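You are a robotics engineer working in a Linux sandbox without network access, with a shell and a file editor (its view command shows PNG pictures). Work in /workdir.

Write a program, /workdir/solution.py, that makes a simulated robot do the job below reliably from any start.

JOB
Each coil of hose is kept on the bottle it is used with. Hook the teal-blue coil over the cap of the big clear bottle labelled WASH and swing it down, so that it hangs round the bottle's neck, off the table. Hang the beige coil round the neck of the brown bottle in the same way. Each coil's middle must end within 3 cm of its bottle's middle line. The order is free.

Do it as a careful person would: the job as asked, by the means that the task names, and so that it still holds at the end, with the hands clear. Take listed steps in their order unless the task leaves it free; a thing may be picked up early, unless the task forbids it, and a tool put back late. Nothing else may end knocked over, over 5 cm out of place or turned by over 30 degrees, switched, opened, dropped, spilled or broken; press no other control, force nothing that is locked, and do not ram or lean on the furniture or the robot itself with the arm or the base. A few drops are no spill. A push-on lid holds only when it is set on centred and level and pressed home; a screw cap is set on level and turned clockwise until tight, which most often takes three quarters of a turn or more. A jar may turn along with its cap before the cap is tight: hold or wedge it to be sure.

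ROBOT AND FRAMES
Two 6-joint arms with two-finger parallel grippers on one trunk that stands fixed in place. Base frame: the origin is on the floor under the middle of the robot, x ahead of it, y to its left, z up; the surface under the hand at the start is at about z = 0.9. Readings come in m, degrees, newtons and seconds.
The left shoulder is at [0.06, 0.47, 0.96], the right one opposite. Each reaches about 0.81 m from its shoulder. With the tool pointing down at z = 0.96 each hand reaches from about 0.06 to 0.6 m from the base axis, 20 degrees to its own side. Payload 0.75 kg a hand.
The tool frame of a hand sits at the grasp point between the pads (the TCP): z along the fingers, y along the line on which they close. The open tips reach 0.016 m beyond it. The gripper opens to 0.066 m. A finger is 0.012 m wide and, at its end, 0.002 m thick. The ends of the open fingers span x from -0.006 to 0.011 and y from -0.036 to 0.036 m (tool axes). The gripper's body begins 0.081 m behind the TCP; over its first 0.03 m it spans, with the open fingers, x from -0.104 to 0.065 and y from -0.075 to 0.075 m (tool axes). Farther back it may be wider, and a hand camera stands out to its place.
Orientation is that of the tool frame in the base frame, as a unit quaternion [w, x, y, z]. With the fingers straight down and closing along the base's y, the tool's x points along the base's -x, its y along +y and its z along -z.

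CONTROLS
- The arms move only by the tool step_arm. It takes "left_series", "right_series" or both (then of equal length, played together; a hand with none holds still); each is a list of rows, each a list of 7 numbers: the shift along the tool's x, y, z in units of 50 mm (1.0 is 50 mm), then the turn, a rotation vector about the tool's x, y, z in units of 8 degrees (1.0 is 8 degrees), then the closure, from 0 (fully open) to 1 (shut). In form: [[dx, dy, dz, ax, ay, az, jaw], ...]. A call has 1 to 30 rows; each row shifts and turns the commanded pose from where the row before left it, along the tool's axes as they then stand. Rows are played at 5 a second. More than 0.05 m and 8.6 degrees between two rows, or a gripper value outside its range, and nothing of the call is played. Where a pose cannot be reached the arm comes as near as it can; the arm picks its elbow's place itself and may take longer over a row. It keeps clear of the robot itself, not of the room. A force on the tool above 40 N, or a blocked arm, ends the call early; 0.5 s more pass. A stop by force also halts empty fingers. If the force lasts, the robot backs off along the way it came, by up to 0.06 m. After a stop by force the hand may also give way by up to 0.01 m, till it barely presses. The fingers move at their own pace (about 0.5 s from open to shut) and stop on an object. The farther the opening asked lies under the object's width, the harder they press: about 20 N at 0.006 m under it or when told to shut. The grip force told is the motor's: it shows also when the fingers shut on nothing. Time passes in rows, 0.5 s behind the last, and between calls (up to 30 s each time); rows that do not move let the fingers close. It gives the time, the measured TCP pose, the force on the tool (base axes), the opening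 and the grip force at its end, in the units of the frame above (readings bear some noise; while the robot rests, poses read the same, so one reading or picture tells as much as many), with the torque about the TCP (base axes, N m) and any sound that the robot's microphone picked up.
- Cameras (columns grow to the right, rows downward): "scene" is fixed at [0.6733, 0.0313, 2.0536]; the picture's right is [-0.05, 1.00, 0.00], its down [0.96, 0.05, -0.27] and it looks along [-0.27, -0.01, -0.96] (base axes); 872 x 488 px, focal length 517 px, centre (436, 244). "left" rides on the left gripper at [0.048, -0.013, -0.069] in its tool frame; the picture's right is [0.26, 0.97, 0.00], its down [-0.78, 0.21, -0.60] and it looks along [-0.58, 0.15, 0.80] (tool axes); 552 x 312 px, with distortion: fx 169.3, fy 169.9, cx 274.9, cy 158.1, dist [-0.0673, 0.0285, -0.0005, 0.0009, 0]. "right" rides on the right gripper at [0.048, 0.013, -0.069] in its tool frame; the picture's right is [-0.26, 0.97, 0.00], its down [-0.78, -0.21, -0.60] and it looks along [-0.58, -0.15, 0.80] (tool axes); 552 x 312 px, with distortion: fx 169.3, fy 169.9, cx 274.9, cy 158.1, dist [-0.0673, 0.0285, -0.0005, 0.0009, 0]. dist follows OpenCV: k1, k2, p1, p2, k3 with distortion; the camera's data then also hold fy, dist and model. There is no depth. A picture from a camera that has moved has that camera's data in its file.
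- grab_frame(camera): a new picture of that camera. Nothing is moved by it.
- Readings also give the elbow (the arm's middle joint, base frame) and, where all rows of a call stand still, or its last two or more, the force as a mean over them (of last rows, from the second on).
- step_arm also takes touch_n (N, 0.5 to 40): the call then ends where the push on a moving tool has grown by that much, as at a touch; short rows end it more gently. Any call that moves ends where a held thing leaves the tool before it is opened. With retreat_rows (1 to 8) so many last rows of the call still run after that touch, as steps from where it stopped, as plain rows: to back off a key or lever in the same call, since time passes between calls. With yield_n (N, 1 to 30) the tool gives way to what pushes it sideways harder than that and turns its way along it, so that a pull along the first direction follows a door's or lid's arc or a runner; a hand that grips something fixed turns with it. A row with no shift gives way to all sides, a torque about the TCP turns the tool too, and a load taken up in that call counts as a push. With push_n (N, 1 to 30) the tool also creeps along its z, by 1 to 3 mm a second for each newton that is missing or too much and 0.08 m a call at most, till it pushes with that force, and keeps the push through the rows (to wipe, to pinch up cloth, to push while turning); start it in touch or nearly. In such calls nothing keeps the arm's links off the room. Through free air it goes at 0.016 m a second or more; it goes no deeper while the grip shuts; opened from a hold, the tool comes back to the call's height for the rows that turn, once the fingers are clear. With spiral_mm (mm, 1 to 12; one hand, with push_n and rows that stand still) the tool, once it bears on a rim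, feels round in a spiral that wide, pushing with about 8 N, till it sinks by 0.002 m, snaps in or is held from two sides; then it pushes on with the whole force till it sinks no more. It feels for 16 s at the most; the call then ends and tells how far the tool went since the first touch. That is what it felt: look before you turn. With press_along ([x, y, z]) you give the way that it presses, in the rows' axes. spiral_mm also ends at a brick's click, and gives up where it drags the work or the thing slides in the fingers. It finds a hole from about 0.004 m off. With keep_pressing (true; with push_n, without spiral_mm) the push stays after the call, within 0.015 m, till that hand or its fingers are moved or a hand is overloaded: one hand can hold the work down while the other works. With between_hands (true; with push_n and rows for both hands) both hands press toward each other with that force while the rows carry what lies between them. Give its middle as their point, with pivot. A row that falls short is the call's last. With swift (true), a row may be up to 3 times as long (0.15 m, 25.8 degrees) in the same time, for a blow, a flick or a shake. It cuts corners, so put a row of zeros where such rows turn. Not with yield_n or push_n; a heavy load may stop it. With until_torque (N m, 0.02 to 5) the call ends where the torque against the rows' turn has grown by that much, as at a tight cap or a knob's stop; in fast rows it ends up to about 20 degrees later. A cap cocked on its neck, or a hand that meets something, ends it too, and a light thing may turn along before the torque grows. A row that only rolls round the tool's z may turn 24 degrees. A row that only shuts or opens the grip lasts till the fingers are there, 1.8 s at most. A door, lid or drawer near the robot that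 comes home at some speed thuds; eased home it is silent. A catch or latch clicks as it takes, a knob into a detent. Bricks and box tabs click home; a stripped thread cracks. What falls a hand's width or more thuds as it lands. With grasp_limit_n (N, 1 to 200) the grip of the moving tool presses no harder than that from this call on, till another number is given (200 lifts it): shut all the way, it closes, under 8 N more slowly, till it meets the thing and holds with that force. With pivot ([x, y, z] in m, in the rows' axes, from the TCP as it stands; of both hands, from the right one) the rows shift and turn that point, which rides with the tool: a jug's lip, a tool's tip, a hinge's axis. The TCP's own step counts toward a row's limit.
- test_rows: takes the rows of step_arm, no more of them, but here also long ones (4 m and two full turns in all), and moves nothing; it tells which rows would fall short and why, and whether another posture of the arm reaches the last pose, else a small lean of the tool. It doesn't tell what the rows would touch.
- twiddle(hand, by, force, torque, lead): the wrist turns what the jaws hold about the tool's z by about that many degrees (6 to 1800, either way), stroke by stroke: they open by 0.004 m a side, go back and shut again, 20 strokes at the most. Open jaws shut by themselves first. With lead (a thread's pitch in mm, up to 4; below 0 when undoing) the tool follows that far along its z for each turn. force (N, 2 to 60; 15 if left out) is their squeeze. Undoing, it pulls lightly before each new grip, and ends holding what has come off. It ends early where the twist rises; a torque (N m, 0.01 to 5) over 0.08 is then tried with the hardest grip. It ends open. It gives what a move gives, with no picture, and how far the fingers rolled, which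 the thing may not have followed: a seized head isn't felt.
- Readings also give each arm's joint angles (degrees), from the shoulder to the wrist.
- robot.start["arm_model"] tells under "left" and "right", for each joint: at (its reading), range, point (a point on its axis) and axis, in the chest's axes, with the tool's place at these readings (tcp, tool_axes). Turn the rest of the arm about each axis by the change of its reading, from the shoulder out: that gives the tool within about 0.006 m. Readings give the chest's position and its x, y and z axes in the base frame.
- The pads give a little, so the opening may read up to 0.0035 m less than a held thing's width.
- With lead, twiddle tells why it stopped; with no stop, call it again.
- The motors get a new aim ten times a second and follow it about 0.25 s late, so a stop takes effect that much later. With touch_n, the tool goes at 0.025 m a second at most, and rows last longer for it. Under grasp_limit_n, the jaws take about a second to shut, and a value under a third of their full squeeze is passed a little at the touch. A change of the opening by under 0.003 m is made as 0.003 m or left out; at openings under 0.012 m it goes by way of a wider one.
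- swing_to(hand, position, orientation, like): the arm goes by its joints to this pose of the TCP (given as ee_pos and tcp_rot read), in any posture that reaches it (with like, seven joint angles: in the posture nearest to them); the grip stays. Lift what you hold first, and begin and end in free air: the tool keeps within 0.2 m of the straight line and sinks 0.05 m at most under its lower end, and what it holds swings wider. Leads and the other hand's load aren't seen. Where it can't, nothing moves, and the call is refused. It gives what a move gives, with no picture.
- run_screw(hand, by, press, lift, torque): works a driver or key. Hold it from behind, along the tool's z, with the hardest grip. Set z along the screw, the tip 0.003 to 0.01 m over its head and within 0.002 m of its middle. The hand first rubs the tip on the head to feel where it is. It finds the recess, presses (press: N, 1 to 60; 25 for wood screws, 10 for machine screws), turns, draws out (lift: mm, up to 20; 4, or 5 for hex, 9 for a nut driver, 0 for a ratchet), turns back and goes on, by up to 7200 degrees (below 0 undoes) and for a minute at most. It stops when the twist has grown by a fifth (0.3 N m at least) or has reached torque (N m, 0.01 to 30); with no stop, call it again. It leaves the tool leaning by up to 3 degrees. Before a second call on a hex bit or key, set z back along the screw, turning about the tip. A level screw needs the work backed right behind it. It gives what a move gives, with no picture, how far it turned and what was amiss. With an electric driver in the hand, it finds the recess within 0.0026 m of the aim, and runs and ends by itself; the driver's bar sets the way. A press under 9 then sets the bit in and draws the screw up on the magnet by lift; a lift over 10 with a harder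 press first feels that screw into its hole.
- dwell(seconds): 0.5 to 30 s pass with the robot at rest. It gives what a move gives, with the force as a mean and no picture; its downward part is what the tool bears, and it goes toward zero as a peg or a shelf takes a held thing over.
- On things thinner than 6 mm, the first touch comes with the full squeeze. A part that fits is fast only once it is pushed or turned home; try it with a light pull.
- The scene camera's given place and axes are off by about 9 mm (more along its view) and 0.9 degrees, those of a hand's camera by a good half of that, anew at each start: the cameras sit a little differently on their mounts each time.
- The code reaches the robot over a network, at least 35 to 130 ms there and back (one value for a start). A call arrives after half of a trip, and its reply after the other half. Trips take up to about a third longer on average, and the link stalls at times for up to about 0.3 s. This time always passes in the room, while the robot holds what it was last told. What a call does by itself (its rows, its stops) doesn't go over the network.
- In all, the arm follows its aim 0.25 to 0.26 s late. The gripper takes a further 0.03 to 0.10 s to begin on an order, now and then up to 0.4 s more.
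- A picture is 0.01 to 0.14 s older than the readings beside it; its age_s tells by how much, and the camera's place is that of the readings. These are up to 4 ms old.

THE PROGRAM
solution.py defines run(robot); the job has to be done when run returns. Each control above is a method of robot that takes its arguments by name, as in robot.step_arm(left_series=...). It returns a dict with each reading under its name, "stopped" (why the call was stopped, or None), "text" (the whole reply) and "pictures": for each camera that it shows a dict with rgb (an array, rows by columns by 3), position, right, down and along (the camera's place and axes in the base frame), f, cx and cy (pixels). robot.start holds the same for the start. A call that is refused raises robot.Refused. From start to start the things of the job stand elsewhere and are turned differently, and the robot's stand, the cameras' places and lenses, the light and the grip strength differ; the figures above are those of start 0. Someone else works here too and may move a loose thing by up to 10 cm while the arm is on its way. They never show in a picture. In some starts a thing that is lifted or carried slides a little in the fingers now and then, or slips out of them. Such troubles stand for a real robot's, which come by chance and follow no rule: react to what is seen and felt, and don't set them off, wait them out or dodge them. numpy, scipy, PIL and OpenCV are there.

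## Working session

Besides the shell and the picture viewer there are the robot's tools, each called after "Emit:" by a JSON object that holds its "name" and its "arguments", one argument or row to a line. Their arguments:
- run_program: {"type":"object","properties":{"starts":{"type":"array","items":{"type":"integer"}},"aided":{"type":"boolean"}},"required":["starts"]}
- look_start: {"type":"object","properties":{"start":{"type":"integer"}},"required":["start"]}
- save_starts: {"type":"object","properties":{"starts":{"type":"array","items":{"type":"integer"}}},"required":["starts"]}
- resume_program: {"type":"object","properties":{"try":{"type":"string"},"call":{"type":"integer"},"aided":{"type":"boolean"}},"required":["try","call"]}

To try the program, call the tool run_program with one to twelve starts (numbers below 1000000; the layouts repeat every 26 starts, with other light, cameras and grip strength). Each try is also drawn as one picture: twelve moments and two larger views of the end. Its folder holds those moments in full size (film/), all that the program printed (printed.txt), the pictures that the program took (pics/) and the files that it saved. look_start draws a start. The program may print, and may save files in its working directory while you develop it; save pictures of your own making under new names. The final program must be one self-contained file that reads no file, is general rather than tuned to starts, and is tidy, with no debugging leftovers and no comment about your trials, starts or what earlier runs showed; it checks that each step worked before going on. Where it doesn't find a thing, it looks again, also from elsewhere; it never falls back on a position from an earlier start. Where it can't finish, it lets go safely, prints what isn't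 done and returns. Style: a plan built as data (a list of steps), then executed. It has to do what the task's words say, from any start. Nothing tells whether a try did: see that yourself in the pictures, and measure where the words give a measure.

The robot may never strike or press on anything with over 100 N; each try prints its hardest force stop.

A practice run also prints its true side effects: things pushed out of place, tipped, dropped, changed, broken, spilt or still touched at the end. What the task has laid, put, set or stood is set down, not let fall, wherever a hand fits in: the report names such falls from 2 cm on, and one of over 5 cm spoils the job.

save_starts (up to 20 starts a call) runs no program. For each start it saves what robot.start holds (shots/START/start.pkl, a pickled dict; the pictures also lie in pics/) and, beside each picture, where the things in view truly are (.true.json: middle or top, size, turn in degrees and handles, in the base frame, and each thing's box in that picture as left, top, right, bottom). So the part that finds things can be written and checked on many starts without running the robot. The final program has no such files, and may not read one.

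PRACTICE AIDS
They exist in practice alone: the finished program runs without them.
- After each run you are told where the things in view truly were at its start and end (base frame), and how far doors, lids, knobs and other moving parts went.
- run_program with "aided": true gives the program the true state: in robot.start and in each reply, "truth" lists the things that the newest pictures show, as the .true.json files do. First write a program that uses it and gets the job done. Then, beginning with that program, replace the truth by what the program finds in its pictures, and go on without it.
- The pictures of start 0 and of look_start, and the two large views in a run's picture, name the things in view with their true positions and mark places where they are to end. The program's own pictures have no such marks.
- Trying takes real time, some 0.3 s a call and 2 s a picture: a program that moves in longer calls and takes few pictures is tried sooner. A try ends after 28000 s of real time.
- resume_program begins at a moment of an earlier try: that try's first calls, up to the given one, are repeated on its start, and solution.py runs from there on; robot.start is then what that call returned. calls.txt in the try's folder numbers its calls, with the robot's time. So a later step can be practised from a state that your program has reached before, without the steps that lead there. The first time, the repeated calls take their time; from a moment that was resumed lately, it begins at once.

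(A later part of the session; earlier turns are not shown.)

View /workdir/tmp/v3022.png

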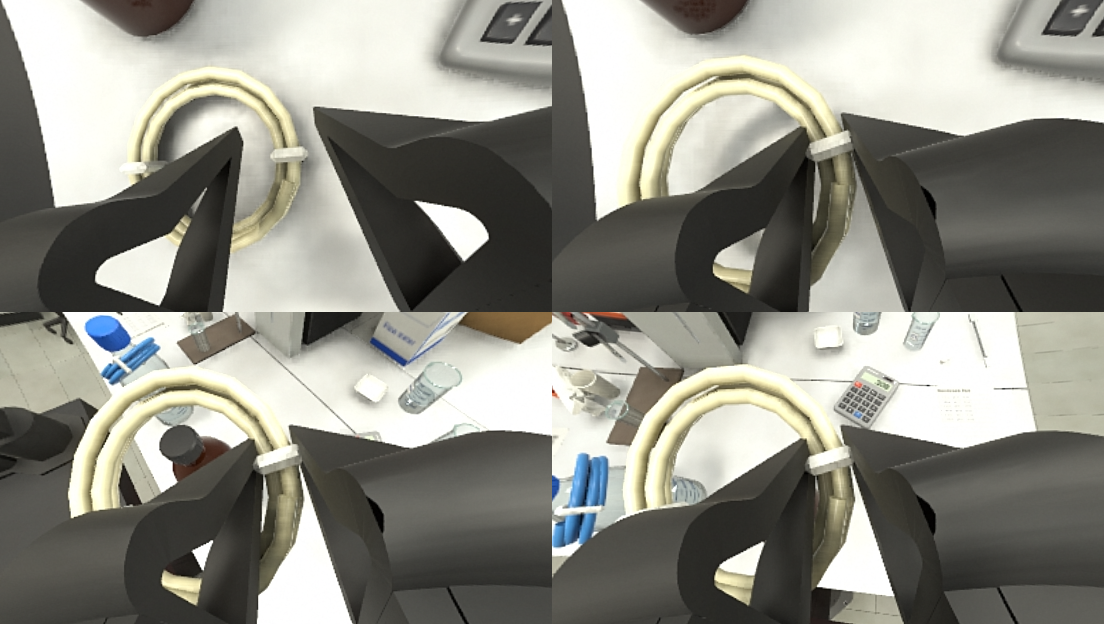

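View /workdir/tmp/end_3012.png

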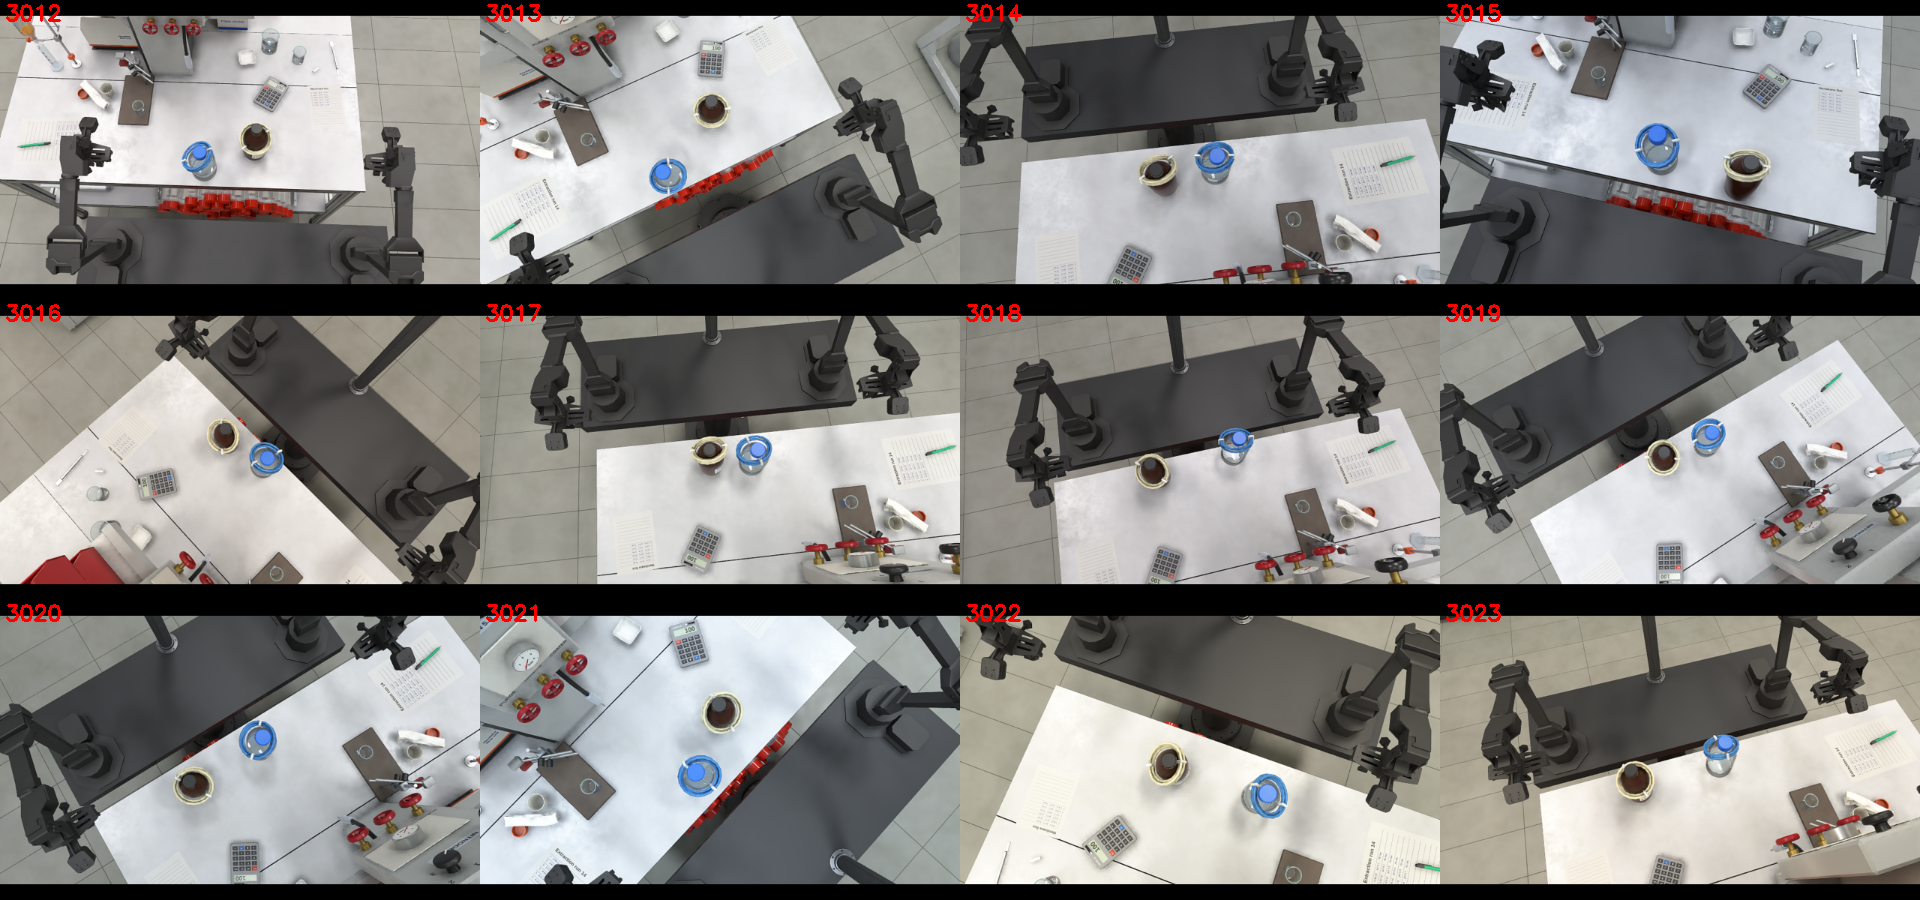

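```bash
cd /workdir && sed -n 1288,1495p solution.py
```

```text
    def _clear(self, tool, opening, near):
        """This tool pose, if the arm can take it without touching anything."""
        if self.room.hazard(self.arm, self.arm.joints_for(tool)[None], opening, near=[near])[0] > TOO_COSTLY:
            self.room.mishaps.append(tool)
            raise Setback(f"the {self.arm.side} hand has no room by the {near.name}")
        return tool

    def _over_coil(self, coil, height):
        pose = self.room.poses[coil]
        return self._clear((pose @ self.grasp.tool).shifted(height * pose.axis), GRASP_OPENING, coil)

    def _hanging(self, bottle, key):
        return self._clear(self.room.poses[bottle] @ self.swing[key] @ self.arm.held.inverse(), self.arm.opening, bottle)

    def _plan_swing(self, coil, bottle):
        self.swing, cost = choose_swing(self.room, self.arm, self.arm.held, bottle, self.arm.joints)
        if cost > TOO_COSTLY:
            self.tries_left = 0
            raise Setback(f"the {coil.name} cannot be hung in this grip")

    def find(self, coil, bottle):
        """Look by the scene camera, and by the hands' cameras for what it does not show.
        The other things may be in the way, so they are looked for too until they have been seen."""
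        room, needed = self.room, {coil, bottle} - {self.arm.load}
        room.survey()
        for arm, joints in product([self.arm] if self.arm.load else self.arms, LOOKOUTS):
            if missing := room.lost & needed | room.unseen:
                self._use(arm)
                self._travel(joints * [-np.sign(arm.shoulder[1]), 1, 1, 1, 1, 1])
                room.scan(arm.view(), [thing for thing in BOTTLES + COILS if thing in missing], bottle)
                room.survey()
        if missing := room.lost & needed:
            raise Setback(f"the {missing.pop().name} is not to be seen")

    def gauge(self, coil, bottle):
        """Before a hand first goes down among the things, put the scene camera right by measuring
        a bottle from safe height. A bottle that this camera does not show is measured so as well."""
        room = self.room
        for thing in BOTTLES:
            if thing in room.lost | self.gauged or (self.gauged and thing in room.overseen):
                continue
            cap = room.poses[thing].p + thing.top * UP
            self._use(min(self.arms, key=lambda arm: length(cap - arm.shoulder)))
            x, y, _ = outward = unit((cap - self.arm.shoulder) * [1, 1, 0])
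            around = Pose(cap + 0.06 * (UP - outward), about(2, np.arctan2(y, x)) @ about(1, np.pi))
            self._travel(vantage(room, self.arm, thing, around, 0.025))
            self._measure(thing)
            self.gauged.add(thing)

    def approach(self, coil, bottle):
        self.grasp = choose_grasp(self.room, coil, bottle)
        self._use(self.grasp.arm)
        self.arm.set_opening(GRASP_OPENING)
        self._travel(self.arm.joints_for(self._over_coil(coil, HOVER)), [coil], stay_high=True)
        self._check_room()
        self._travel(self.arm.joints_for(self._over_coil(coil, HOVER)), [coil])
        self._measure(coil)

    def take(self, coil, bottle):
        """Straddle the coil's wall and shut the fingers on it."""
        arm = self.arm
        if length(arm.tool.p - self._over_coil(coil, HOVER).p) > 0.012:
            arm.glide(self._over_coil(coil, HOVER))
        arm.glide(self._over_coil(coil, 0.03))
        self._measure(coil)
        arm.glide(self._over_coil(coil, 0.02), self._over_coil(coil, 0.01))
        arm.glide(self._over_coil(coil, 0))
        arm.set_opening(0)
        if not arm.grips_wall:
            raise Setback(f"the fingers have missed the {coil.name}")
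        arm.hold(coil, self.grasp.held)
        self.room.lose(coil)
        del self.room.poses[coil]
        self.tries_left = TRIES_IN_A_GRIP * self.grasp.hangs

    def lift(self, coil, bottle):
        self.arm.glide(self.arm.tool.shifted(LIFT * UP), tolerance=0.008)
        if not self.grasp.hangs:
            raise Setback(f"the {coil.name} has to be laid in a better place and taken anew")
        measure_in_hand(self.arm, self.arm.view())
        self._check_room()

    def carry(self, coil, bottle):
        """Bring the coil high up beside its bottle's cap, where the cameras see both."""
        self._plan_swing(coil, bottle)
        self._travel(vantage(self.room, self.arm, bottle, self._hanging(bottle, OVER), 0.01))
        self._line_up(bottle, needed=True)

    def poise(self, coil, bottle):
        """Hold the coil tilted over the cap; if it has slipped on the way, find a new way to hang it."""
        for _ in range(2):
            self._plan_swing(coil, bottle)
            self._travel(self.arm.joints_for(self._hanging(bottle, OVER)), [bottle])
            if self._line_up(bottle, needed=False) < 9 * DEG:
                break

    def hook(self, coil, bottle):
        """Lower the tilted coil till its low side is behind the cap."""
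        for key in (OVER, HOOKED):
            self.arm.glide(self._hanging(bottle, key))
        if measure_in_hand(self.arm, self.arm.view()) > 20 * DEG:
            raise Setback(f"the {coil.name} has been turned aside on its way over the cap")
        self._check_room()

    def swing_down(self, coil, bottle):
        poses = [self._hanging(bottle, key) for key in (HOOKED, SWINGING, SEATED)]
        self.arm.glide(*poses[1:], tolerance=0.004)
        self.way_in = [self.arm.joints_for(pose) for pose in poses[:2]]

    def let_go(self, coil, bottle):
        """Open just enough, and draw the fingers out the way they came."""
        arm = self.arm
        arm.hold(None, None)
        self.room.poses[coil] = self.room.seat(bottle)
        arm.set_opening(arm.opening + RELEASE_GAIN + 0.002)
        arm.move(np.array(self.way_in[::-1]), 0.3, 0.008)

    def park(self, coil=None, bottle=None):
        if np.abs(self.arm.joints - self.arm.home).max() > 5 * DEG:
            self._travel(self.arm.home, COILS + BOTTLES)

    def verify(self, coil, bottle):
        self.find(coil, bottle)
        if not self.room.hangs(coil, bottle):
            raise Setback(f"the {coil.name} does not hang on the {bottle.name}")

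    def back_off(self, coil, bottle):
        """Undo a grasp that has gone amiss, and go straight up from wherever the hand is."""
        arm = self.arm
        if not arm.load and arm.asked_opening == 0 and arm.opening > WALL_WIDTHS[0]:
            arm.set_opening(GRASP_OPENING)
        rising = route(self.room, arm, arm.joints, arm.joints, COILS + BOTTLES)[0]
        if len(rising) > 1:
            arm.move(rising, 0.6, 0.01)

    def lay_down(self, coil, bottle):
        """Set the held coil on the bench, with the hand as it was when it took it."""
        arm = self.arm
        berth = choose_berth(self.room, self.grasp, bottle)
        hover = arm.joints_for(berth.shifted(HOVER * UP))
        self._travel(hover, stay_high=True)
        self._check_room()
        self._travel(hover)
        arm.glide(berth.shifted(0.02 * UP), tolerance=0.006)
        with suppress(Setback):
            arm.glide(berth, tolerance=np.inf)
        arm.hold(None, None)
        self.room.poses[coil] = aloft(berth @ self.grasp.tool.inverse())
        arm.set_opening(GRASP_OPENING)
        arm.glide(berth.shifted(HOVER * UP), tolerance=0.008)

    def remedy(self, give_up):
        """The actions that take a coil's task up again after a setback, or wind it up safely."""
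        self.room.mishaps.append(self.arm.tool)
        self.tries_left -= 1
        if not self.arm.grips_wall:
            self.arm.hold(None, None)
        if self.arm.load and self.tries_left > 0 and not give_up:
            return (Job.back_off, Job.find) + HANG + FINISH
        clear_away = (Job.back_off,) + (Job.lay_down,) * bool(self.arm.load) + (Job.park,)
        return clear_away if give_up else clear_away + TAKE + HANG + FINISH


TAKE = (Job.find, Job.gauge, Job.approach, Job.take, Job.lift)
HANG = (Job.carry, Job.poise, Job.hook, Job.swing_down, Job.let_go)
FINISH = (Job.park, Job.verify)


@dataclass(frozen=True)
class Step:
    action: callable
    coil: Thing
    bottle: Thing


def make_plan():
    """Hang one coil after the other, then see that both still hang."""
    return ([Step(action, *pair) for pair in PAIRS for action in TAKE + HANG + FINISH]
            + [Step(Job.verify, *pair) for pair in PAIRS])


def execute(job, plan, refused):
    pending, setbacks = list(plan), Counter()
    while pending:
        step = pending.pop(0)
        if step.action in TAKE[1:] + HANG and job.room.hangs(step.coil, step.bottle):
            continue
        try:
            step.action(job, step.coil, step.bottle)
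        except (Setback, refused) as setback:
            print(f"{step.action.__name__}: {setback}")
            setbacks[step.coil] += 1
            overdrawn = setbacks[step.coil] - SETBACKS_FOR_A_COIL
            if overdrawn >= TRIES_TO_WIND_UP:
                return
            pending = ([Step(action, step.coil, step.bottle) for action in job.remedy(give_up=overdrawn >= 0)]
                       + list(dropwhile(lambda later: later.coil is step.coil, pending)))


def run(robot):
    job = Job(robot)
    execute(job, make_plan(), robot.Refused)
    for coil, bottle in PAIRS:
        if job.room.hangs(coil, bottle):
            offset = length((job.room.poses[coil].p - job.room.poses[bottle].p)[:2])
            print(f"Done: the {coil.name} hangs on the {bottle.name}, {1000 * offset:.0f} mm from its middle line.")
        else:
            print(f"Not done: the {coil.name} does not hang on the {bottle.name}.")
```

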